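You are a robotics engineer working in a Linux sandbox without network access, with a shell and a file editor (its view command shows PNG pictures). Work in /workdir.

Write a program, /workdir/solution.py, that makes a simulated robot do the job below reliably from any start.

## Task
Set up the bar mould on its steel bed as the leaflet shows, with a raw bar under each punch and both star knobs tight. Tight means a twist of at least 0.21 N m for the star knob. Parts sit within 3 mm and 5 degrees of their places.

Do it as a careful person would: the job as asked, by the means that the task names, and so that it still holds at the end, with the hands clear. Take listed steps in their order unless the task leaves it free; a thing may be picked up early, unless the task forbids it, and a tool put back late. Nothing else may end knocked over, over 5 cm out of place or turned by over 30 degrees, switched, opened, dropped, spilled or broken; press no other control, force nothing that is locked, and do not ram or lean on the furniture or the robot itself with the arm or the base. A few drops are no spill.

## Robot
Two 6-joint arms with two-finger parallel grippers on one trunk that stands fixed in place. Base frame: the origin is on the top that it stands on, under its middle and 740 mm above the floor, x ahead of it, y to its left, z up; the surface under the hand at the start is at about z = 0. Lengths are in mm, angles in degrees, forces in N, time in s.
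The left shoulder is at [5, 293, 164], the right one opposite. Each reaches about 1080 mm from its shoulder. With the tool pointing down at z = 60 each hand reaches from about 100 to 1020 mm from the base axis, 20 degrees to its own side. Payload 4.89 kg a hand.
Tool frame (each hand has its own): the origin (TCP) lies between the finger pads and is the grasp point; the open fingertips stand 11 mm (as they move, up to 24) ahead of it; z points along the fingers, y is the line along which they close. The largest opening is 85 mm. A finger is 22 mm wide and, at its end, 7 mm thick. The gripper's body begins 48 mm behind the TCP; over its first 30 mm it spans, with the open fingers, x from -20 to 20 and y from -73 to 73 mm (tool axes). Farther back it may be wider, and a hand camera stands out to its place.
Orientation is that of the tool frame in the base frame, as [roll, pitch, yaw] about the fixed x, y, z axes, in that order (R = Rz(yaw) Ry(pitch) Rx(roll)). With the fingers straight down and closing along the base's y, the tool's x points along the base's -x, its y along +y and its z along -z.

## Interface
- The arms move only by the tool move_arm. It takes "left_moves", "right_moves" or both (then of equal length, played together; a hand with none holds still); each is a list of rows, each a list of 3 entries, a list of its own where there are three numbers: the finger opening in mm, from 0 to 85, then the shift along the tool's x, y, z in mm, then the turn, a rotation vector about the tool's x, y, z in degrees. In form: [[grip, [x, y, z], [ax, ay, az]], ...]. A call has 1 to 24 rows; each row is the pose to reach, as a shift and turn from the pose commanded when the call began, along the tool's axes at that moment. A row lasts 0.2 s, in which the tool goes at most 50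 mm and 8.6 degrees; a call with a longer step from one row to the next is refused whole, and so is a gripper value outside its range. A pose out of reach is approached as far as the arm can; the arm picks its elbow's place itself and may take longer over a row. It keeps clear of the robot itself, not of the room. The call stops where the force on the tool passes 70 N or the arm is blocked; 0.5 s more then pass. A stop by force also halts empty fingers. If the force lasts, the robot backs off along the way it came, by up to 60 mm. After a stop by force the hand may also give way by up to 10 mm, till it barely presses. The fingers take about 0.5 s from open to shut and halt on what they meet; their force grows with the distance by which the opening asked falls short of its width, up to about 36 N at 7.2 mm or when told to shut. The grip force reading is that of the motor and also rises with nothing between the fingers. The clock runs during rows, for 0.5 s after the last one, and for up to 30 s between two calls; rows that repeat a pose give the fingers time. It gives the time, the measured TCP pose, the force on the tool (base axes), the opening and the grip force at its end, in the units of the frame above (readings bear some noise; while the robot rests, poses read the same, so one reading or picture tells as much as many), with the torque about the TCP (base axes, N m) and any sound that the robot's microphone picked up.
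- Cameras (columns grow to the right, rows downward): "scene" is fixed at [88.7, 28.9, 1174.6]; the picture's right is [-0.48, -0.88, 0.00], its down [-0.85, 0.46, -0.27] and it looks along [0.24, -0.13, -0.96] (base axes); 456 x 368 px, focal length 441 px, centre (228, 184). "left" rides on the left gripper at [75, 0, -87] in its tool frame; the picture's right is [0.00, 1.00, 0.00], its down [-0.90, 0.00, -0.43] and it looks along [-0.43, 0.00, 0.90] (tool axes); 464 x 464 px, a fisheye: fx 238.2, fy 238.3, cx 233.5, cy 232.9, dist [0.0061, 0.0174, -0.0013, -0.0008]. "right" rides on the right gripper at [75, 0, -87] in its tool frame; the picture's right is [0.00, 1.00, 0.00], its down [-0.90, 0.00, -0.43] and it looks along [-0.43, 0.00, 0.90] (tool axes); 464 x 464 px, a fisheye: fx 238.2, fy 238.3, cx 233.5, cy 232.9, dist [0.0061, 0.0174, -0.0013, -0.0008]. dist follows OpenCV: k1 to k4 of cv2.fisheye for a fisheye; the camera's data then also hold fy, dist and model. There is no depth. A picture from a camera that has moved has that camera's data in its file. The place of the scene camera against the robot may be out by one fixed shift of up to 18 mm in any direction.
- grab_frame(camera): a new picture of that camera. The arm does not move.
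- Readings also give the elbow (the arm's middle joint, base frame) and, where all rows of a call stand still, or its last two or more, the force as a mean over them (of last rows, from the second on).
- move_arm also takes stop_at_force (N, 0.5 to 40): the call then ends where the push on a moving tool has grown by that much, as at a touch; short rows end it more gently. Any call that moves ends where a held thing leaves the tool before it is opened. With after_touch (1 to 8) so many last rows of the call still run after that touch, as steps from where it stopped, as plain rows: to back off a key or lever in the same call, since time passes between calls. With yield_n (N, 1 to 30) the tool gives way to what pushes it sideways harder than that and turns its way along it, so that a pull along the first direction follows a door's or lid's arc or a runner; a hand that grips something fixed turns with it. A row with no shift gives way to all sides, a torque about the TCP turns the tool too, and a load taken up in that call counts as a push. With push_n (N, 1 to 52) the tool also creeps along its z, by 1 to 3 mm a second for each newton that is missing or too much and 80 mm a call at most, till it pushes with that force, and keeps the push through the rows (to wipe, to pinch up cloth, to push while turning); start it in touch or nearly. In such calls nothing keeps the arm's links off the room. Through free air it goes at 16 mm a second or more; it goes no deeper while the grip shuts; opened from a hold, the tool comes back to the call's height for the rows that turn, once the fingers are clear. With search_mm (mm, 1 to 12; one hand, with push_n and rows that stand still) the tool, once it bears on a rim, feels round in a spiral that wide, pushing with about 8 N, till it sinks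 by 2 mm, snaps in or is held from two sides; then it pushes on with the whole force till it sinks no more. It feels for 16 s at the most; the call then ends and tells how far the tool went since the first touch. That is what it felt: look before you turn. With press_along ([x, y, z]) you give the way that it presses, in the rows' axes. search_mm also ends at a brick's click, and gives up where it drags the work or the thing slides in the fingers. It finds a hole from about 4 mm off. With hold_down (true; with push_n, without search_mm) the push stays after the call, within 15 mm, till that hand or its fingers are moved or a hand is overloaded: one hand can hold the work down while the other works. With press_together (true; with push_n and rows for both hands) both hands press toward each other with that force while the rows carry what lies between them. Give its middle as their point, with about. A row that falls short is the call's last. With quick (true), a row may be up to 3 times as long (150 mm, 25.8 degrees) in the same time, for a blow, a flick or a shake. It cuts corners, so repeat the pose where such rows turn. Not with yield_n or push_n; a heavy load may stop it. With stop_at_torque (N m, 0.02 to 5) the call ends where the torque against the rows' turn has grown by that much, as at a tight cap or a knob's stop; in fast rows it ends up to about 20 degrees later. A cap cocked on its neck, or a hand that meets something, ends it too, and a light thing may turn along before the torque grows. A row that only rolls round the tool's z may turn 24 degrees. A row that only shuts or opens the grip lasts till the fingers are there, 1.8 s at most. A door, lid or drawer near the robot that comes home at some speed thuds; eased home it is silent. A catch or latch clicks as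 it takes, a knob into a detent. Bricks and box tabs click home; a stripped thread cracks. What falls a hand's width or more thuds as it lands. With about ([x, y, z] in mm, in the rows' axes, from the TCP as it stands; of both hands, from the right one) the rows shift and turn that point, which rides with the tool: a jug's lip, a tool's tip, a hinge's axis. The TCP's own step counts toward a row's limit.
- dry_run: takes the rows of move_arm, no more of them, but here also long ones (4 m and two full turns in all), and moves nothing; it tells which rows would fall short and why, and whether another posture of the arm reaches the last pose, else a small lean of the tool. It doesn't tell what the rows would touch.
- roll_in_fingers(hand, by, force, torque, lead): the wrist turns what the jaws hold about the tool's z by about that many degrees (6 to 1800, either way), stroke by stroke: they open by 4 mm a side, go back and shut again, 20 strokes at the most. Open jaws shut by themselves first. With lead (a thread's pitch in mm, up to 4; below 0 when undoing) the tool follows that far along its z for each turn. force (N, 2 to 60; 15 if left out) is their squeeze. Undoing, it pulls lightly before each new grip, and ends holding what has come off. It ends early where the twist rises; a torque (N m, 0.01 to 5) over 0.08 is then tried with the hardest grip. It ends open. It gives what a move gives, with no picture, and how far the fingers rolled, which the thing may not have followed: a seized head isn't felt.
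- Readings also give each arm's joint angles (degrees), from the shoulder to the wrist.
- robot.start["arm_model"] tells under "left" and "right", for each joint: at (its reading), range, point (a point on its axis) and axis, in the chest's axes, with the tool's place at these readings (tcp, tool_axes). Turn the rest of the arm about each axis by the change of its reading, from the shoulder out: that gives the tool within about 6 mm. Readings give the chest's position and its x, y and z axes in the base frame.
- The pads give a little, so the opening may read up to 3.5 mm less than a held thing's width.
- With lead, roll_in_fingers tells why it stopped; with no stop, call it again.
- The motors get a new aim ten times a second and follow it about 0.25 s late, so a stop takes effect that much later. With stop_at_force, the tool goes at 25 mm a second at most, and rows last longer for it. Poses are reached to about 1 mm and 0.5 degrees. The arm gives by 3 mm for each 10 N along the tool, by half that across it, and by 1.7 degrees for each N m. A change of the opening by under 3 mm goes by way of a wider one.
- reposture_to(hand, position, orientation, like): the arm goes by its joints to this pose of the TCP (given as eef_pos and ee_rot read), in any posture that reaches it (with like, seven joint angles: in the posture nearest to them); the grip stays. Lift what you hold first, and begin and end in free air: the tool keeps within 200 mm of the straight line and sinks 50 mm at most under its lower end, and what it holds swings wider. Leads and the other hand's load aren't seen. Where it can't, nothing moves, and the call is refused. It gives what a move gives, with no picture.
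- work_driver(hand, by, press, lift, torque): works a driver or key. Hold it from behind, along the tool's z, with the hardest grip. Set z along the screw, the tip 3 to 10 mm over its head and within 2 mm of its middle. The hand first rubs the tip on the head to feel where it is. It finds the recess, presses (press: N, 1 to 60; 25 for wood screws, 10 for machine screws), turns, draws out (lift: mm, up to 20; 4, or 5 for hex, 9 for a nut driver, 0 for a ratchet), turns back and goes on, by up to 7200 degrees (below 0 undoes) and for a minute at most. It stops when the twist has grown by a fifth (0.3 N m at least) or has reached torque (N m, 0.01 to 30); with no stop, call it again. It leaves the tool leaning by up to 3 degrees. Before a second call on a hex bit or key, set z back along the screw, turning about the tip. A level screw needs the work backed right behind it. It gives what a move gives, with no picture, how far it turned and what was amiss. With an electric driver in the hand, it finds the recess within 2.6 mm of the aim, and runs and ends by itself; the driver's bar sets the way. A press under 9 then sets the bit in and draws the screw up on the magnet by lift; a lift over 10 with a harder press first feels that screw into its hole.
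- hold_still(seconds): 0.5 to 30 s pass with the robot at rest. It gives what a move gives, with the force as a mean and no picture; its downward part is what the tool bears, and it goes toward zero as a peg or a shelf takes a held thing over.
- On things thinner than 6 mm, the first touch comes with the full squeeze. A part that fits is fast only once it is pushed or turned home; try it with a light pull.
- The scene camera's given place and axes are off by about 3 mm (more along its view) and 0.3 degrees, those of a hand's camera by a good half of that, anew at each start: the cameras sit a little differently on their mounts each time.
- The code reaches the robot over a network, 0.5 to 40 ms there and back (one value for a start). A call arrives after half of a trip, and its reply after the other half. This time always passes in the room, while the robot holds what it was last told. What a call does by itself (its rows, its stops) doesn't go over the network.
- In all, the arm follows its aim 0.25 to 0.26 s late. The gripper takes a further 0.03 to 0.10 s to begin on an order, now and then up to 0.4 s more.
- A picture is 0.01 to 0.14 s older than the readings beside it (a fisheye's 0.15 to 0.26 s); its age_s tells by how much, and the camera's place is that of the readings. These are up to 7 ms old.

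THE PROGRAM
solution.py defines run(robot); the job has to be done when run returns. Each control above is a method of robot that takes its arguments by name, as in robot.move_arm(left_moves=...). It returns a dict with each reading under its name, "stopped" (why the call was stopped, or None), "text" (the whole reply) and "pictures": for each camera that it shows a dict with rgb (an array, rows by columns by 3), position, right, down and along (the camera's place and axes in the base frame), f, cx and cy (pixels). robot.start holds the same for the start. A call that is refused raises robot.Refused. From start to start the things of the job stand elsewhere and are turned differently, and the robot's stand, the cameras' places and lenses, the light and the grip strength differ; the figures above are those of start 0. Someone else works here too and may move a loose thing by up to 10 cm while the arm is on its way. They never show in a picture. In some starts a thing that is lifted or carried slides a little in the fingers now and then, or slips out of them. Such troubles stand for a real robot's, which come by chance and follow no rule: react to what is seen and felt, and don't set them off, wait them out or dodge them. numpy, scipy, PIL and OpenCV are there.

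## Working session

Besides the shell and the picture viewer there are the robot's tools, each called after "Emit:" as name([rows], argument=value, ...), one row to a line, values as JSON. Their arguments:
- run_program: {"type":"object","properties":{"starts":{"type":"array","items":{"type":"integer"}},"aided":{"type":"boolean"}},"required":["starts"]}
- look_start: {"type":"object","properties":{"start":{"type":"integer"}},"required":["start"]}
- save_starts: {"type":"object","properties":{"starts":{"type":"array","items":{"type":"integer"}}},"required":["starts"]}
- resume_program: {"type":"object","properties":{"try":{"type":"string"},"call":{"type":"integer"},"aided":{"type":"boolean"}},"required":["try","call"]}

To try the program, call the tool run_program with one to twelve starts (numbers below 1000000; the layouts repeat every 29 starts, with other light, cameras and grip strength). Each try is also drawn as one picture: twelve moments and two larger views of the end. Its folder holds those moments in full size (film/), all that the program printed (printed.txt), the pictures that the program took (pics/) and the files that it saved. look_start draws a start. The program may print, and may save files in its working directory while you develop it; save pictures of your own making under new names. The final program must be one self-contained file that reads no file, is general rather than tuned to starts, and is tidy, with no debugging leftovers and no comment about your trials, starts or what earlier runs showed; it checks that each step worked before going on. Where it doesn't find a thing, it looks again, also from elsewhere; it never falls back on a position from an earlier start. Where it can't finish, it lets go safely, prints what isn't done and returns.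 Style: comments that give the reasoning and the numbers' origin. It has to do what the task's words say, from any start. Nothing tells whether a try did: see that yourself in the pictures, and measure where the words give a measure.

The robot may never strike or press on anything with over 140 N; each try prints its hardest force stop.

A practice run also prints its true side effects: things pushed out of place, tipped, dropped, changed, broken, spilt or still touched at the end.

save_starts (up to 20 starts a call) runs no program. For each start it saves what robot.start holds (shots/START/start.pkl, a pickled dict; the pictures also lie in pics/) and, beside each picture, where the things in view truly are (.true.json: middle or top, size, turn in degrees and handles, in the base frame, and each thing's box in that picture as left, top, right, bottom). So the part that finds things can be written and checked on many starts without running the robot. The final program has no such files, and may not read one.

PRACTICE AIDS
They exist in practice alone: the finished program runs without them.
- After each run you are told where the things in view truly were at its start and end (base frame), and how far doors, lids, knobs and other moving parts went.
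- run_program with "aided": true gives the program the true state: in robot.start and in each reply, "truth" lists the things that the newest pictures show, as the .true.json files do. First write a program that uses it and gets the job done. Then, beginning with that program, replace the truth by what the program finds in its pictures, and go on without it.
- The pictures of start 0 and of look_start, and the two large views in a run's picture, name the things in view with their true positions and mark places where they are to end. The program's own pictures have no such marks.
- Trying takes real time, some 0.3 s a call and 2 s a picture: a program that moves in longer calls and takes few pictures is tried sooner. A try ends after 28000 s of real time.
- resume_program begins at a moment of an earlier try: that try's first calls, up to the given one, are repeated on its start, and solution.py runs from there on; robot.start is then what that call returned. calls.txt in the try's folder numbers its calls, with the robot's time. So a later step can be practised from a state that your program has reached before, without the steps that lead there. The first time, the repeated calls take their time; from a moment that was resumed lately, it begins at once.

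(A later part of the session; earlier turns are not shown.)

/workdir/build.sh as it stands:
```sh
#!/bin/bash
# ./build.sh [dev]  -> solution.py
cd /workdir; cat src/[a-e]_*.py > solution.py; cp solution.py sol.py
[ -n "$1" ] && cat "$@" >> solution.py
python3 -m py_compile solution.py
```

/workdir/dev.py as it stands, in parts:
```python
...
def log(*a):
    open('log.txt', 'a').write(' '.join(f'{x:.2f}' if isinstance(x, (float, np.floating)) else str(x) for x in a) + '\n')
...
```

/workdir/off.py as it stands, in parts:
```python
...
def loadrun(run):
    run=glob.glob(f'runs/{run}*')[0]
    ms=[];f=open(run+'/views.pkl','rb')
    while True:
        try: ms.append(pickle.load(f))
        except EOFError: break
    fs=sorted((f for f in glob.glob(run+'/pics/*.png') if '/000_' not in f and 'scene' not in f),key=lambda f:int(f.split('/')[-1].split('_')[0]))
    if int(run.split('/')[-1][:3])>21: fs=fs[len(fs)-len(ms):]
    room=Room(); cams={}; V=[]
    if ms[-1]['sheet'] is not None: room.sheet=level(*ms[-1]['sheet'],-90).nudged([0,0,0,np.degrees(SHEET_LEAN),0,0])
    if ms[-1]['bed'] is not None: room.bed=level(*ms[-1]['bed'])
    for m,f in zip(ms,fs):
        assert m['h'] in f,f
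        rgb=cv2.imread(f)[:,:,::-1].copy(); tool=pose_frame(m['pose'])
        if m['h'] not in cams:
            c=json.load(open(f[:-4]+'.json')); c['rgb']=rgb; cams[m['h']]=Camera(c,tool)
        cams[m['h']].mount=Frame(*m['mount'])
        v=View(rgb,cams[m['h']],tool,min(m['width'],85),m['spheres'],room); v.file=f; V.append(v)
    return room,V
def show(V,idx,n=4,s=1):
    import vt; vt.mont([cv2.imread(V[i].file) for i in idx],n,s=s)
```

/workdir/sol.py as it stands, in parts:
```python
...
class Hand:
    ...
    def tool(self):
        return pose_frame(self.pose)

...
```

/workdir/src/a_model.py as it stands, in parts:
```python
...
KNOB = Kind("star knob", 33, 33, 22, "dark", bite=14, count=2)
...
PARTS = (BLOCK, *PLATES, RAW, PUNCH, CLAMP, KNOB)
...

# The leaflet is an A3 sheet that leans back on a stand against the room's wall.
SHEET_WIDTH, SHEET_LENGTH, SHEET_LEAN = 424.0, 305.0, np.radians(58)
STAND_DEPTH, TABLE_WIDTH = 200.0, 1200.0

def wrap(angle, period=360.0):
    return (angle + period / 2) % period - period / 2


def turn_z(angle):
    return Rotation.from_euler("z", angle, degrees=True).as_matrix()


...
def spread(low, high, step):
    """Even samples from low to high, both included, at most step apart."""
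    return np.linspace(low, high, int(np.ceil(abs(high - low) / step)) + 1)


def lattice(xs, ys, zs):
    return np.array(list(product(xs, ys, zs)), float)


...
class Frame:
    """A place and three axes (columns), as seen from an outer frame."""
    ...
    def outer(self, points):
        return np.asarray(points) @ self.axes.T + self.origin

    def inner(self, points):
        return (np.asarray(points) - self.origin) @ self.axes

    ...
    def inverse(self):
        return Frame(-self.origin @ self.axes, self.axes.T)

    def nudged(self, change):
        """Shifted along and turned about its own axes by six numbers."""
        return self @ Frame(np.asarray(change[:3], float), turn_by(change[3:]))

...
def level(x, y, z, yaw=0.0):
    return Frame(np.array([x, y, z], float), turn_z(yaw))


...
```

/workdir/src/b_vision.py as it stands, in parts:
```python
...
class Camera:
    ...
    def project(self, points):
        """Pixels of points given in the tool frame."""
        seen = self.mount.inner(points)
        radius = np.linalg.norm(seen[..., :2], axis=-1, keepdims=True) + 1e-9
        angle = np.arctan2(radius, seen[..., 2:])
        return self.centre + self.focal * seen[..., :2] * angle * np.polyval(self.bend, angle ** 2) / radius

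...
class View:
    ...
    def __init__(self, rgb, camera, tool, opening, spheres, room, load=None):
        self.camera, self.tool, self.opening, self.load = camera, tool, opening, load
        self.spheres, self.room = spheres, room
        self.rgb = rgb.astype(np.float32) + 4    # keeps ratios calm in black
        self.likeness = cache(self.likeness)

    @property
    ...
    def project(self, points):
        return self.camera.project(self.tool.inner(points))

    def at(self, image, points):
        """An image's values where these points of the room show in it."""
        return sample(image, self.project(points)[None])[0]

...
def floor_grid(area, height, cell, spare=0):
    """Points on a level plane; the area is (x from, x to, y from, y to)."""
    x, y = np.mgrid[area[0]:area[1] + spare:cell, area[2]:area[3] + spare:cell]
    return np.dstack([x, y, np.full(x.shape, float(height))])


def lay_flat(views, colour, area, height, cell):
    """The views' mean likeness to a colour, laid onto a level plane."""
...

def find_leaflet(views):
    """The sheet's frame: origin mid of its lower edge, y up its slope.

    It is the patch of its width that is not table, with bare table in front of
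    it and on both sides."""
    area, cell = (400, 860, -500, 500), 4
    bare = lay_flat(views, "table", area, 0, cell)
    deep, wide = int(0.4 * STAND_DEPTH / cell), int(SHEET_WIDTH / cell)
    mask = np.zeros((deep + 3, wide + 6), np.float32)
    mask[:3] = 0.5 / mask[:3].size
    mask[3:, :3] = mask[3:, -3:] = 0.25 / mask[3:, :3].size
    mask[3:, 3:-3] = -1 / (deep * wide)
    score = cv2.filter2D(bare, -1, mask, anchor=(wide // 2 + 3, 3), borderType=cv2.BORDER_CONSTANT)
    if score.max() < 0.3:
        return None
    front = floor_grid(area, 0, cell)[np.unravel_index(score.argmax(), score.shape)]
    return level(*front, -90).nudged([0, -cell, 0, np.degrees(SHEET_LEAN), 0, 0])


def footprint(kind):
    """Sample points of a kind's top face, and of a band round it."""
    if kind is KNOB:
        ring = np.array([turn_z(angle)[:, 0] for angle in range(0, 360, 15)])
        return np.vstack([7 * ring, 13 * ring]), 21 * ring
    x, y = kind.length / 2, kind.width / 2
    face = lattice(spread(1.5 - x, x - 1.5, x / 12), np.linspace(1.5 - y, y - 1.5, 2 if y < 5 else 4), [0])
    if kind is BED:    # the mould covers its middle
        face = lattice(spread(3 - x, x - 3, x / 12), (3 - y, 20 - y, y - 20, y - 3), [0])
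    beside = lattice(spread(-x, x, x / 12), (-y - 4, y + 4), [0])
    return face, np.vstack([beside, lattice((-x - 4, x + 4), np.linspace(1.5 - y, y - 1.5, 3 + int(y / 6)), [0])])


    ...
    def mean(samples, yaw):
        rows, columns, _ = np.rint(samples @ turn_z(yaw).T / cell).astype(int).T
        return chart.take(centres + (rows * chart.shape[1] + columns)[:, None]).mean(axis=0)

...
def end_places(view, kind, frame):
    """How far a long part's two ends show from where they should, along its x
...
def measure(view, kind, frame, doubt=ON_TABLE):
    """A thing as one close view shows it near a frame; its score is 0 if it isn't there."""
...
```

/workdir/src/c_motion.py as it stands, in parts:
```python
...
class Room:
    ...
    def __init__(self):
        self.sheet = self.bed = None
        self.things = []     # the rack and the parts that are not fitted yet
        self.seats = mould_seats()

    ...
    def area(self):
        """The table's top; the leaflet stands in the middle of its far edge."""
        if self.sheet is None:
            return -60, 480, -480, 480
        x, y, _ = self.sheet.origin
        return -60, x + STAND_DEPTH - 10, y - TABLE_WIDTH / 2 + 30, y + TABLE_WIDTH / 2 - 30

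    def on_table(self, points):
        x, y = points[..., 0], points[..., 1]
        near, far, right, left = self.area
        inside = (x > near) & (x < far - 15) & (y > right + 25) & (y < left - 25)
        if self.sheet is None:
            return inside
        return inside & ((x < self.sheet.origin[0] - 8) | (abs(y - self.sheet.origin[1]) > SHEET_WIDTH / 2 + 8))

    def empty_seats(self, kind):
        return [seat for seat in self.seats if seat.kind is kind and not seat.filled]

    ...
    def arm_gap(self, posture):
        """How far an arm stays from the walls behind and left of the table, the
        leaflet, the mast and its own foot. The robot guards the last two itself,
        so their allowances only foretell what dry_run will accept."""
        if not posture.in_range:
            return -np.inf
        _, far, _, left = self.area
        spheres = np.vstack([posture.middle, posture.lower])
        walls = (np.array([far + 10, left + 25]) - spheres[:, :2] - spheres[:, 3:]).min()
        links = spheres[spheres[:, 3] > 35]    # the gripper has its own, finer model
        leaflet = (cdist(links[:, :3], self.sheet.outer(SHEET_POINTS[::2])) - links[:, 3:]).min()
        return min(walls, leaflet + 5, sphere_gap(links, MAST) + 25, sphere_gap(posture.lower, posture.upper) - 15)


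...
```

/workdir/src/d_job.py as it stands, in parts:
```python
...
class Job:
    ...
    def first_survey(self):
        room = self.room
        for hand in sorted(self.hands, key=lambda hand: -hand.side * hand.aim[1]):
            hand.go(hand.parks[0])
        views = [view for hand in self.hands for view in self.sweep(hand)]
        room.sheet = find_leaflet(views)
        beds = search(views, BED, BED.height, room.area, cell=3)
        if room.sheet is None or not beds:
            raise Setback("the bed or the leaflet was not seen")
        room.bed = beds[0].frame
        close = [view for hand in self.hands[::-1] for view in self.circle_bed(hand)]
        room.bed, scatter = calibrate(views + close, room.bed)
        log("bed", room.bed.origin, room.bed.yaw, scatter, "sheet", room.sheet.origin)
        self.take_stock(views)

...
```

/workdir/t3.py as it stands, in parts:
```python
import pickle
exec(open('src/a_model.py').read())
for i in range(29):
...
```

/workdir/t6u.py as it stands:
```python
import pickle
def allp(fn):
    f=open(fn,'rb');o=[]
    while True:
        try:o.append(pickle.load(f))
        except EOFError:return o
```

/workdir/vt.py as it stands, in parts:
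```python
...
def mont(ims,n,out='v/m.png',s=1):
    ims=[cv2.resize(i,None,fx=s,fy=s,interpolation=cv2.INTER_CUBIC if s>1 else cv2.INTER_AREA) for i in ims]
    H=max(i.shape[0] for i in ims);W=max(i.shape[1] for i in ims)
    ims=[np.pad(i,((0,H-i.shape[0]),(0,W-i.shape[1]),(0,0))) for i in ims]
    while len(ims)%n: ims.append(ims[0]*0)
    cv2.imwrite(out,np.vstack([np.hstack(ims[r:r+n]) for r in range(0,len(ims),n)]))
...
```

```bash
cd /workdir && cat > t8.py <<'E'
from off import *
import vt,re
sol.log=lambda *a:None
for s in (6,7,8,9,11):
    room,V=loadrun(f'029_start{s}')
    L=open(f'runs/029_start{s}/log.txt').read()
    print(s,'grip',re.findall(r'closed 3[23]\.\d+ ([\d.]+)',L))
    T=[round(float(x)) for x in re.findall(r'screw 144.00 ([-\d.]+)',L)]
    for k,seat in enumerate(room.seats[-2:]):
        a=[measure(v,KNOB,room.bed@seat.frame,(2,2,.01,.01,.01,8)).frame.yaw for v in V[-20+k::2]]
        print('  knob',np.round(-wrap(np.diff(a)+20,72)+20).astype(int),'hand',T[k::2])
E
python3 t8.py
```

```text
6 grip ['31.7', '31.9']
  knob [ 0 38 -1 -1  1  0  0  0  0] hand [144, 57, 16, 17, 21, 16, 17, 17, 17, 18]
  knob [41 16  1  1 -1  1  1 -1  0] hand [48, 17, 27, 19, 25, 22, 26, 27, 26, 21]
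7 grip ['35.8', '35.4', '35.5']
  knob [ 1 -1 34  1  1  1  1  1  1] hand [144, 144, 53, 18, 18, 18, 18, 19, 19, 18]
  knob [ 0 -9 -1  1  1  0  1  1  2] hand [144, 80, 20, 20, 19, 19, 20, 22, 21, 25]
8 grip ['27.1', '26.5']
  knob [ 0 55  3  3  2  1  3  3  3] hand [144, 75, 22, 23, 21, 19, 22, 21, 19, 18]
  knob [42  4  0 -4  3  1  1  1  1] hand [61, 23, 24, 22, 23, 23, 22, 19, 19, 19]
9 grip ['35.1', '35.9']
  knob [-1 -9  2  0 10  3 -1 -1 -5] hand [144, 80, 19, 17, 28, 22, 19, 18, 3, 18]
  knob [38  1  0  0  0  0  2 -2  1] hand [40, 19, 16, 16, 18, 20, 4, 19, 16, 16]
11 grip ['33.0', '32.5']
  knob [ 0 -4  2  0  1  1  3  1  0] hand [144, 86, 19, 18, 18, 19, 20, 18, 17, 20]
  knob [53 -3  3  3  1  0  3  3  1] hand [144, 16, 24, 23, 22, 23, 23, 23, 21, 20]
```

```bash
cd /workdir && for s in 2 6 7 8 9 10 11 12; do head -1 runs/029_start$s/log.txt | sed 's/.*>bed//'; done; cat > t8.py <<'E'
from off import *
import vt,re
ims=[]
for s in (8,10,11,12):
    room,V=loadrun(f'029_start{s}'); room.sheet=None
    b=lay_flat(V[:8],'table',(300,860,-620,620),0,2)
    f=find_leaflet(V[:8])
    im=cv2.cvtColor((b*255).astype(np.uint8),cv2.COLOR_GRAY2BGR)
    p=[(int((f.origin[1]+d+620)/2),int((f.origin[0]-300)/2)) for d in (-212,212)]
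    cv2.line(im,*p,(0,0,255),2)
    ims.append(im[::-1,::-1].copy())
vt.mont(ims,2)
E
python3 t8.py; grep -l leaflet shots/*/pics/*.true.json shots/*/*.true.json 2>/dev/null | wc -l
```

```text
 [390.97  28.01  14.  ] 89.71 0.13 sheet [508.  -4.   0.]
 [445.56  31.77  14.  ] 86.60 0.16 sheet [556.  16.   0.]
 [437.05  25.51  14.  ] 95.77 0.15 sheet [568.  40.   0.]
 [399.14  71.39  14.  ] 88.97 0.16 sheet [544.  -0.   0.]
 [428.96 -76.26  14.  ] 101.79 0.18 sheet [568. -52.   0.]
 [351.5  -77.32  14.  ] 90.33 0.15 sheet [ 520. -120.    0.]
 [367.59 -91.61  14.  ] 90.53 0.15 sheet [516. -28.   0.]
 [449.26 -32.23  14.  ] 93.37 0.19 sheet [568. -56.   0.]
0
```

View /workdir/v/m.png

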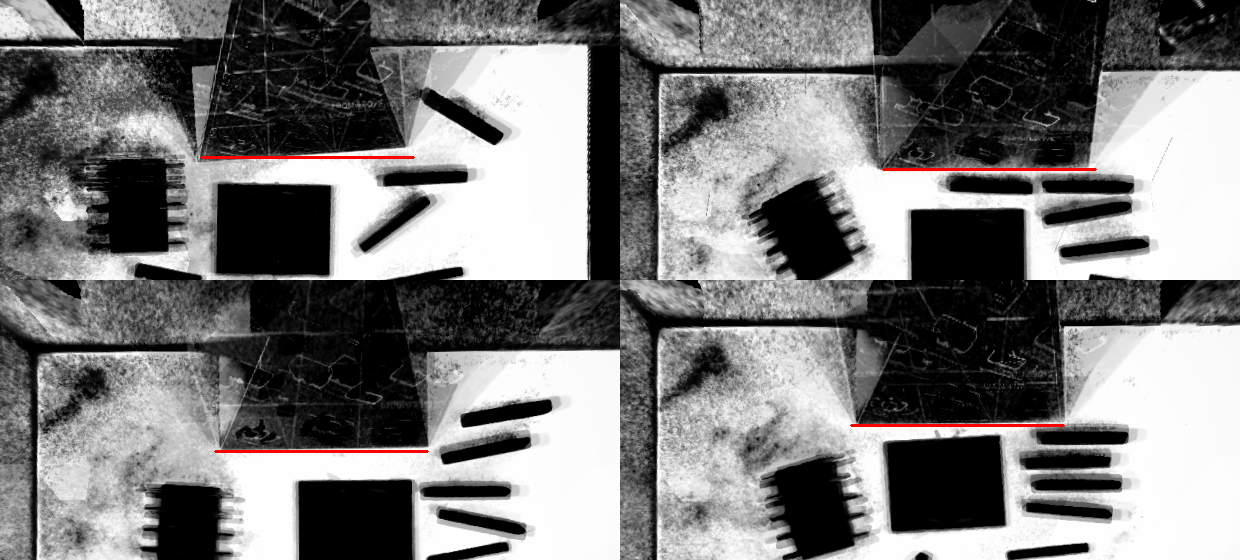

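```bash
cd /workdir && python3 - <<'E'
s=open('src/b_vision.py').read()
old=s[s.index("def find_leaflet"):s.index("def footprint")]
new='''def find_corner(views):
    """Where the table meets the room's walls, ahead (x) and on the left (y)."""
    xs, ys, cell = (300, 900), (270, 780), 3
    bare = lay_flat(views, "table", xs + ys, 0, cell)
    inside = (680 - xs[0]) // cell, (500 - ys[0]) // cell    # the table is at least this large
    corner = []
    for profile, first, start in zip((bare[:, :inside[1]].mean(axis=1), bare[:inside[0]].mean(axis=0)), inside, (xs, ys)):
        fall = (profile[:-2] - profile[2:])[first:]
        corner.append(start[0] + cell * (first + fall.argmax() + 1))
    return np.array(corner)


def find_leaflet(views):
    """The sheet's frame: origin mid of its lower edge, y up its slope.

    It is the patch of its width that is not table, with bare table in front of
    it and on both sides."""
    area, cell = (400, 860, -500, 500), 4
    bare = lay_flat(views, "table", area, 0, cell)
    half, depths = SHEET_WIDTH / 2, spread(2, 80, cell)
    parts = ((-1.0, lattice(depths, spread(-half, half, cell), [0])),
             (0.5, lattice((-10, -6, -2), spread(-half, half, cell), [0])),
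             (0.5, lattice(depths, (-half - 8, -half - 4, half + 4, half + 8), [0])))
    yaws, middle, scores = np.arange(-9, 9.1, 1.5), 64, []
    for yaw in yaws:
        mask = np.zeros((2 * middle + 1,) * 2, np.float32)
        for weight, points in parts:
            rows, columns, _ = np.rint(points @ turn_z(yaw).T / cell).astype(int).T + middle
            np.add.at(mask, (rows, columns), weight / len(points))
        scores.append(cv2.filter2D(bare, -1, mask, borderType=cv2.BORDER_CONSTANT))
    turn, *place = np.unravel_index(np.argmax(scores), np.shape(scores))
    front = level(*floor_grid(area, 0, cell)[tuple(place)], yaws[turn] - 90)
    return front.nudged([0, -2, 0, SHEET_LEAN, 0, 0]) if np.max(scores) > 0.3 else None


'''
s=s.replace(old,new)
open('src/b_vision.py','w').write(s)
s=open('src/a_model.py').read()
s=s.replace("424.0, 305.0, np.radians(58)\nSTAND_DEPTH, TABLE_WIDTH = 200.0, 1200.0","424.0, 305.0, 58.0\nTABLE_WIDTH = 1200.0")
s=s.replace("# The leaflet is an A3 sheet that leans back on a stand against the room's wall.","# The leaflet is an A3 sheet that leans back on a stand.")
open('src/a_model.py','w').write(s)
s=open('src/c_motion.py').read()
s=s.replace('''        self.sheet = self.bed = None
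''','''        self.sheet = self.bed = None
        self.corner = np.array([490, 500])    # until it is seen: what surely is bare of walls and leaflet
''')
old=s[s.index('        """The table\'s top; the leaflet'):s.index("    def on_table")]
new='''        """The table's top: x from, to, y from, to."""
        far, left = self.corner
        return -60, far, (left - TABLE_WIDTH if self.sheet else -left), left

'''
s=s.replace(old,new)
s=s.replace("(y > right + 25) & (y < left - 25)","(y > right + 15) & (y < left - 15)")
old=s[s.index("        return inside & ((x < self.sheet"):s.index("    def empty_seats")]
new='''        across, up, _ = np.moveaxis(self.sheet.inner(points * [1, 1, 0]), -1, 0)
        return inside & ((up < -4) | (abs(across) > SHEET_WIDTH / 2 + 8))

'''
s=s.replace(old,new)
s=s.replace("        _, far, _, left = self.area\n","")
s=s.replace("(np.array([far + 10, left + 25]) - spheres","(self.corner - spheres")
open('src/c_motion.py','w').write(s)
s=open('src/d_job.py').read()
s=s.replace("        room.sheet = find_leaflet(views)\n","        room.corner, room.sheet = find_corner(views), find_leaflet(views)\n")
s=s.replace('"sheet", room.sheet.origin)','"sheet", room.sheet.origin, room.sheet.yaw, room.corner)')
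open('src/d_job.py','w').write(s)
s=open('off.py').read()
s=s.replace("    if ms[-1]['sheet'] is not None: room.sheet=level(*ms[-1]['sheet'],-90).nudged([0,0,0,np.degrees(SHEET_LEAN),0,0])\n","")
s=s.replace("    return room,V\n","    room.corner,room.sheet=find_corner(V[:8]),find_leaflet(V[:8])\n    return room,V\n")
open('off.py','w').write(s)
E
./build.sh dev.py; cat > t8.py <<'E'
from off import *
for r in sorted(glob.glob('runs/02[189]*')):
    t=time.time();room,V=loadrun(r[5:]+'/'*0) if not r.endswith('029_start1') else 0
    print(r,room.corner,room.sheet.origin,round(room.sheet.yaw,1),round(time.time()-t,1))
E
sed -i "s/run=glob.glob(f'runs\/{run}\*')\[0\]/run=sorted(glob.glob(f'runs\/{run}*'))[0]/" off.py; python3 t8.py
```

```text
bash:  4634 Killed                     python3 t8.py
```

```bash
cd /workdir && cat > t6.py <<'E'
from off import *
import sys, vt
from t6u import allp
ims=[]
for run in sys.argv[2:]:
    room,V=loadrun(run); E=allp(f'runs/{run}/ends.pkl')
    prev=None
    for e in E:
        v=V[e['n']]
        fr=Frame(*e['frame']); kind=[k for k in PARTS if k.name==e['kind']][0]
        if abs(v.tool.inner(fr.origin)[2])>40 or abs(v.opening-kind.width)>2: continue
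        s=np.sign((v.tool.inverse()@fr).axes[0,0])
        r=end_places(v,kind,fr); k=0 if s>0 else 1; en=s
        if np.isnan(r[k]): k=1-k; en=-s
        r=r[k]*s
        u,w=v.project(fr.outer([en*kind.length/2,0,0]))
        im=cv2.getRectSubPix(cv2.imread(v.file),(40,44),(float(u),float(w)))
        im=cv2.resize(im,None,fx=3,fy=3,interpolation=cv2.INTER_CUBIC)
        cv2.putText(im,f"{run[9:]}:{e['n']} {r:.1f}",(2,12),0,.42,(0,255,0)); cv2.line(im,(0,66),(34,66),(0,255,0))
        if prev and prev[0]==e['n']-2 and abs(prev[1]-r)>float(sys.argv[1]): ims+=[prev[2],im]
        prev=(e['n'],r,im)
vt.mont(ims[:48],12)
E
python3 t6.py 0.9 029_start{6,7,8,9,11,12}
```

```text
bash:  4654 Killed                     python3 t6.py 0.9 029_start{6,7,8,9,11,12}
```

View /workdir/v/m.png

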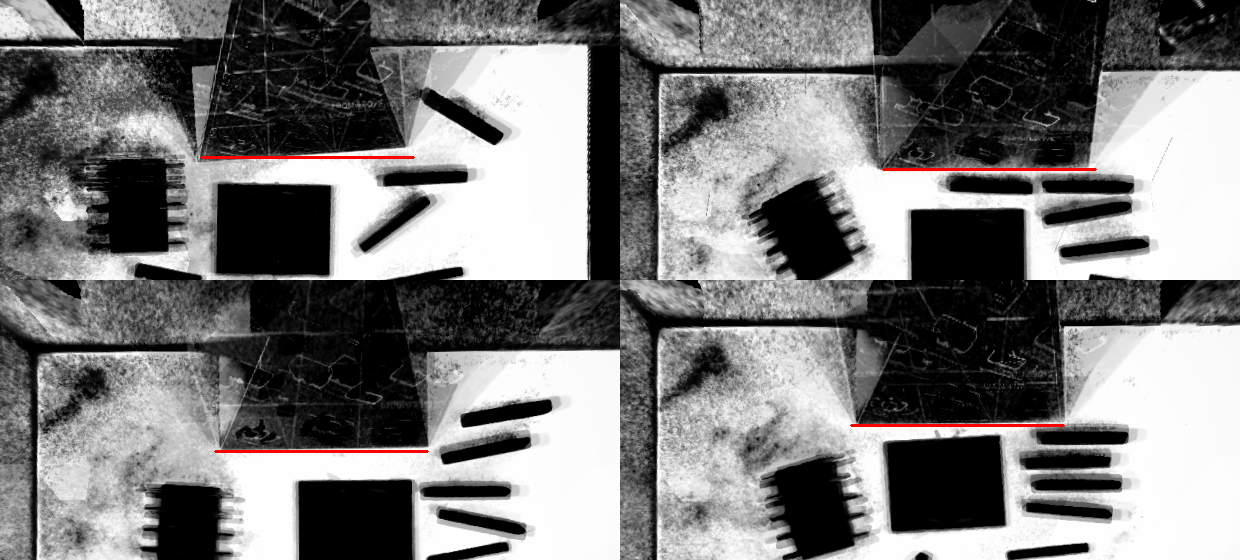

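```bash
cd /workdir && free -m | head -2; cat /sys/fs/cgroup/memory.max; df -h /workdir | tail -1; du -sh runs; python3 - <<'E'
s=open('src/b_vision.py').read()
s=s.replace("        self.likeness = cache(self.likeness)\n","")
open('src/b_vision.py','w').write(s)
E
./build.sh dev.py; python3 t8.py; python3 t6.py 0.9 029_start{6,7,8,9,11,12}
```

```text
               total        used        free      shared  buff/cache   available
Mem:            3984         269        3804          13          71        3715
/dev/vda        252G  2.3G   79G   3% /
815M	runs
runs/021_start5 [765 594] [566.    -0.05   0.  ] -88.5 1.4
runs/028_start0 [768 549] [566.   -52.05   0.  ] -88.5 1.7
runs/028_start1 [768 546] [566.   -44.05   0.  ] -88.5 1.4
runs/028_start3 [768 546] [562.   -12.05   0.  ] -88.5 1.6
runs/028_start4 [765 645] [566.    31.95   0.  ] -88.5 1.4
runs/029_start10 [711 543] [ 518.   -116.05    0.  ] -88.5 0.6
runs/029_start11 [714 546] [518.   -32.05   0.  ] -88.5 1.7
runs/029_start12 [765 546] [570.   -56.05   0.  ] -88.5 1.6
runs/029_start2 [717 594] [506.    -7.95   0.  ] -91.5 1.0
runs/029_start6 [765 645] [558.    12.05   0.  ] -91.5 2.0
runs/029_start7 [765 648] [566.    31.95   0.  ] -88.5 2.1
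runs/029_start8 [765 645] [546.01  -0.16   0.  ] -85.5 1.9
runs/029_start9 [765 546] [566.   -48.05   0.  ] -88.5 2.1cat: /sys/fs/cgroup/memory.max: No such file or directory
```

```bash
cd /workdir && sed -i 's/spread(2, 80, cell)/spread(0, 80, cell)/; s/lattice((-10, -6, -2), spread/lattice((-12, -8, -4), spread/' src/b_vision.py && ./build.sh dev.py; python3 t8.py | cut -c10-70 | paste - -
```

```text
start5 [765 594] [570.  -0.   0.] -90.0 1.6	start0 [768 549] [570. -52.   0.] -90.0 1.9
start1 [768 546] [570. -44.   0.] -90.0 1.6	start3 [768 546] [566.   -12.05   0.  ] -88.5 2.5
start4 [765 645] [570.  32.   0.] -90.0 2.0	start10 [711 543] [ 522.   -116.05    0.  ] -88.5 0.8
start11 [714 546] [518.   -32.05   0.  ] -88.5 1.6	start12 [765 546] [570.   -56.05   0.  ] -88.5 1.7
start2 [717 594] [510.  -8.   0.] -90.0 0.9	start6 [765 645] [562.  12.   0.] -90.0 1.6
start7 [765 648] [570.  32.   0.] -90.0 1.5	start8 [765 645] [550.01  -0.16   0.  ] -85.5 1.4
start9 [765 546] [570. -48.   0.] -90.0 1.5	
```

View /workdir/v/m.png

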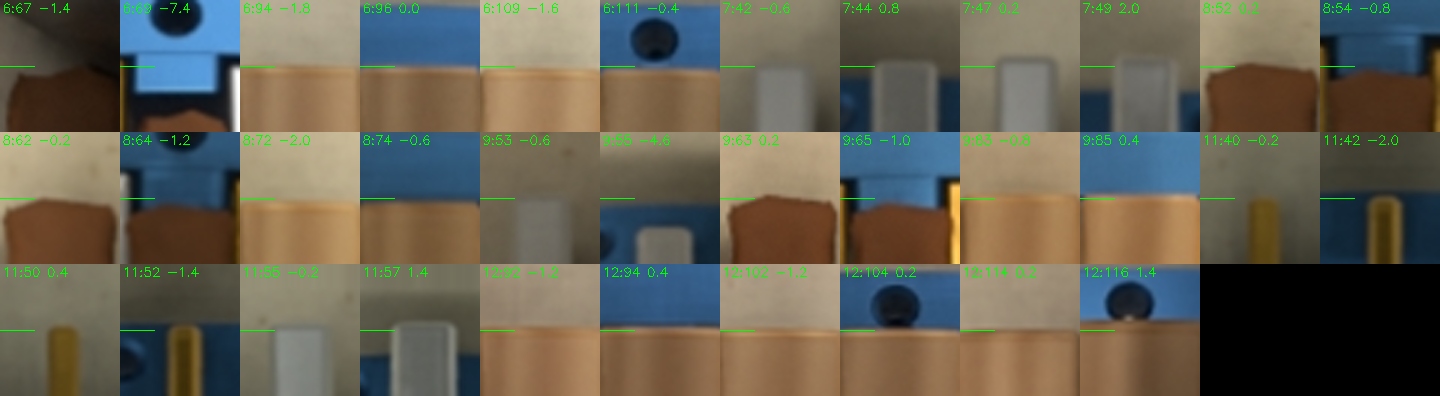

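```bash
cd /workdir && wc -l src/*.py && cat build.sh && cat src/a_model.py
```

```text
  218 src/a_model.py
  436 src/b_vision.py
  357 src/c_motion.py
  491 src/d_job.py
 1502 total
#!/bin/bash
# ./build.sh [dev]  -> solution.py
cd /workdir; cat src/[a-e]_*.py > solution.py; cp solution.py sol.py
[ -n "$1" ] && cat "$@" >> solution.py
python3 -m py_compile solution.py
"""Set up the four-bar mould on its steel bed, in the order of the leaflet.

The leaflet's steps: two end blocks on the bed's pins, slots inward; three
dividers and two side walls in the slots; a raw bar in each channel; a punch on
each bar; the clamp bar over the studs; both star knobs screwed tight.

Everything is found with the hand cameras, whose mounts are first calibrated on
the bed. Each part is looked at just before it is gripped, in the fingers just
before it is fitted, and in its seat afterwards. Units: mm, degrees, N, N m.
"""
from dataclasses import dataclass, replace
from functools import cache, cached_property
from itertools import product
from math import dist

import cv2
import numpy as np
from scipy.ndimage import gaussian_filter1d
from scipy.optimize import least_squares
from scipy.signal import find_peaks
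from scipy.spatial.distance import cdist
from scipy.spatial.transform import Rotation

UP = np.array([0.0, 0.0, 1.0])


# ------------------------------------------------------------------ the kit

@dataclass(frozen=True)
class Kind:
    """A sort of thing. Its own x runs along its length, its z upward."""
    name: str
    length: float
    width: float
    height: float
    colour: str
    bite: float = 0.0    # how far the fingertips reach below its top
    count: int = 1


# Sizes are those of the kit. A bite leaves the fingertips 2 mm or more over
# whatever is beside the part: the table, the rack or the mould's plates.
BED = Kind("steel bed", 230, 180, 14, "dark")
RACK = Kind("rack", 190, 110, 20, "walnut")
BLOCK = Kind("end block", 128, 24, 30, "blue", bite=20, count=2)
DIVIDER = Kind("brass divider", 180, 4, 30, "brass", bite=14, count=3)
WALL = Kind("side wall", 180, 8, 30, "steel", bite=14, count=2)
RAW = Kind("raw bar", 162, 17, 12, "paste", bite=7.5, count=4)
PUNCH = Kind("punch", 165, 18, 32, "wood", bite=11, count=4)
CLAMP = Kind("clamp bar", 186, 28, 14, "red", bite=11)
KNOB = Kind("star knob", 33, 33, 22, "dark", bite=14, count=2)
PLATES = (DIVIDER, WALL)
PARTS = (BLOCK, *PLATES, RAW, PUNCH, CLAMP, KNOB)
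# The shape that a long part shows when it has fallen on its side.
FALLEN = {kind: replace(kind, width=kind.height, height=kind.width, bite=min(kind.width - 0.8, 11))
          for kind in PARTS if kind is not KNOB}

PIN_X, PIN_Y, PIN_TOP = 99.5, 34.0, 30.0    # the bed's pins, from its middle
STUD_Y, STUD_TOP, PITCH = 76.0, 82.0, 1.25  # its two M8 studs
HOLE_BACK = 4.0                             # a block's holes, behind its middle
SLOT_DEPTH = 8.0
DIVIDER_SLOTS = (0.0, -23.0, 23.0)          # channels are 19 wide
WALL_SLOTS = (-48.0, 48.0)
CHANNELS = (-11.5, 11.5, -34.5, 34.5)
RACK_FLOOR = 8.0                            # plates stand this high in the rack
LOBE_AT, LOBE_RADIUS = 10.0, 7.0            # the five round lobes of a knob

# The leaflet is an A3 sheet that leans back on a stand.
SHEET_WIDTH, SHEET_LENGTH, SHEET_LEAN = 424.0, 305.0, 58.0
TABLE_WIDTH = 1200.0


def wrap(angle, period=360.0):
    return (angle + period / 2) % period - period / 2


def turn_z(angle):
    return Rotation.from_euler("z", angle, degrees=True).as_matrix()


def turn_by(vector):
    return Rotation.from_rotvec(vector, degrees=True).as_matrix()


def spread(low, high, step):
    """Even samples from low to high, both included, at most step apart."""
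    return np.linspace(low, high, int(np.ceil(abs(high - low) / step)) + 1)


def lattice(xs, ys, zs):
    return np.array(list(product(xs, ys, zs)), float)


@cache
def top_face(kind):
    points = lattice(spread(-kind.length / 2, kind.length / 2, 6), spread(-kind.width / 2, kind.width / 2, 6), [0])
    if kind is KNOB:
        points *= np.minimum(1, (LOBE_AT + LOBE_RADIUS) / (np.linalg.norm(points, axis=1, keepdims=True) + 1e-6))
    return points


@dataclass(frozen=True, eq=False)
class Frame:
    """A place and three axes (columns), as seen from an outer frame."""
    origin: np.ndarray
    axes: np.ndarray

    def outer(self, points):
        return np.asarray(points) @ self.axes.T + self.origin

    def inner(self, points):
        return (np.asarray(points) - self.origin) @ self.axes

    def __matmul__(self, other):
        return Frame(self.outer(other.origin), self.axes @ other.axes)

    def inverse(self):
        return Frame(-self.origin @ self.axes, self.axes.T)

    def nudged(self, change):
        """Shifted along and turned about its own axes by six numbers."""
        return self @ Frame(np.asarray(change[:3], float), turn_by(change[3:]))

    def raised(self, height):
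        return Frame(self.origin + height * UP, self.axes)

    @property
    def yaw(self):
        return np.degrees(np.arctan2(self.axes[1, 0], self.axes[0, 0]))


def level(x, y, z, yaw=0.0):
    return Frame(np.array([x, y, z], float), turn_z(yaw))


@dataclass(eq=False)
class Thing:
    """A thing in the room; its frame lies in the middle of its top face."""
    kind: Kind
    frame: Frame
    score: float = 1.0
    ends: np.ndarray = None    # of a held part: how they showed when it was gripped


# ---------------------------------------------------------------- the robot

OPEN = 85.0
SIDE = {"left": 1, "right": -1}
# The arms' measures, from robot.start["arm_model"].
HUB = np.array([60.0, 420.0, 164.0])
UPPER_ARM, FOREARM, WRIST_ASIDE, WRIST_AHEAD, WRIST_TO_TCP = 425.0, 392.0, 134.0, 100.0, 242.0


def fingertip(opening):
    """How far the fingertips stand ahead of the TCP: 11 open, 24 nearly shut.

    Each finger swings on a link of 57.5 mm."""
    return np.sqrt(57.5 ** 2 - (opening / 2 - 5.5) ** 2) - 33.0


def as_spheres(*rods):
    """Rods (start, end, radius) as rows of spheres (x, y, z, radius)."""
    return np.vstack([np.linspace([*start, radius], [*end, radius], 2 + int(1.5 * dist(start, end) / radius))
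                      for start, end, radius in rods])


MAST = as_spheres(([0, 0, 15], [0, 0, 60], 52), ([45, 0, 100], [-90, 0, 100], 32), ([0, 0, 110], [-165, 0, 770], 22))


def sphere_gap(these, those):
    return (cdist(these[:, :3], those[:, :3]) - these[:, 3:] - those[:, 3]).min()


class Posture:
    """Where an arm's links are for a given tool frame, with its elbow up."""

    def __init__(self, side, tool):
        self.tool, self.hub, self.wrist = tool, HUB * [1, side, 1], tool.outer([0, 0, -WRIST_TO_TCP])
        x, y, _ = self.wrist - self.hub
        swing = np.arctan2(-side * y, x) - np.arcsin(min(WRIST_ASIDE / np.hypot(x, y), 1))
        ahead = np.array([np.cos(swing), -side * np.sin(swing), 0])
        self.aside = -np.array([np.sin(swing), side * np.cos(swing), 0])
        axis = side * np.cross(self.aside, tool.axes[:, 2])
        self.bend = self.wrist - WRIST_AHEAD * axis / np.linalg.norm(axis)
        self.cuff = self.bend - WRIST_ASIDE * self.aside
        way, span = self.cuff - self.hub, dist(self.cuff, self.hub)
        lean = np.arctan2(way @ ahead, way[2]) - np.arccos(
            min((UPPER_ARM ** 2 + span ** 2 - FOREARM ** 2) / (2 * UPPER_ARM * span), 1))
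        self.elbow = self.hub + UPPER_ARM * (np.sin(lean) * ahead + np.cos(lean) * UP)
        self.neutral = 180 - side * np.degrees(swing)    # the heading with the last joint in mid range
        self.twist = wrap(tool.yaw - self.neutral)
        self.in_range = 140 < span < UPPER_ARM + FOREARM - 15 and abs(self.twist) < 168

    @cached_property
    def upper(self):
        """Spheres round the arm's foot, shoulder and upper arm."""
        foot, shoulder, elbow = self.hub * [1, 1, 0], self.hub + 138 * self.aside, self.elbow + 138 * self.aside
        return as_spheres((foot, foot + 10 * UP, 76), (foot + 40 * UP, self.hub + 20 * UP, 62),
                          (self.hub, shoulder + 20 * self.aside, 66), (shoulder, elbow, 54))

    @cached_property
    def middle(self):
        """Spheres round the elbow and the forearm."""
        return as_spheres((self.elbow, self.elbow + 155 * self.aside, 60), (self.elbow, self.cuff, 40))

    @cached_property
    def lower(self):
        """Spheres round the wrist, the gripper and its camera."""
        cap, palm, camera, *knuckles = self.tool.outer(
            [[0, 0, -260], [0, 0, -20], [75, 0, -100], [0, -45, -65], [0, 45, -65]])
        return as_spheres((self.cuff - 10 * self.aside, self.bend, 48), (self.bend, self.wrist, 52),
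                          (cap, self.tool.outer([0, 0, -90]), 46), (palm, camera, 26), (*knuckles, 30))

    @cached_property
    def spheres(self):
        return np.vstack([self.upper, self.middle, self.lower])
```

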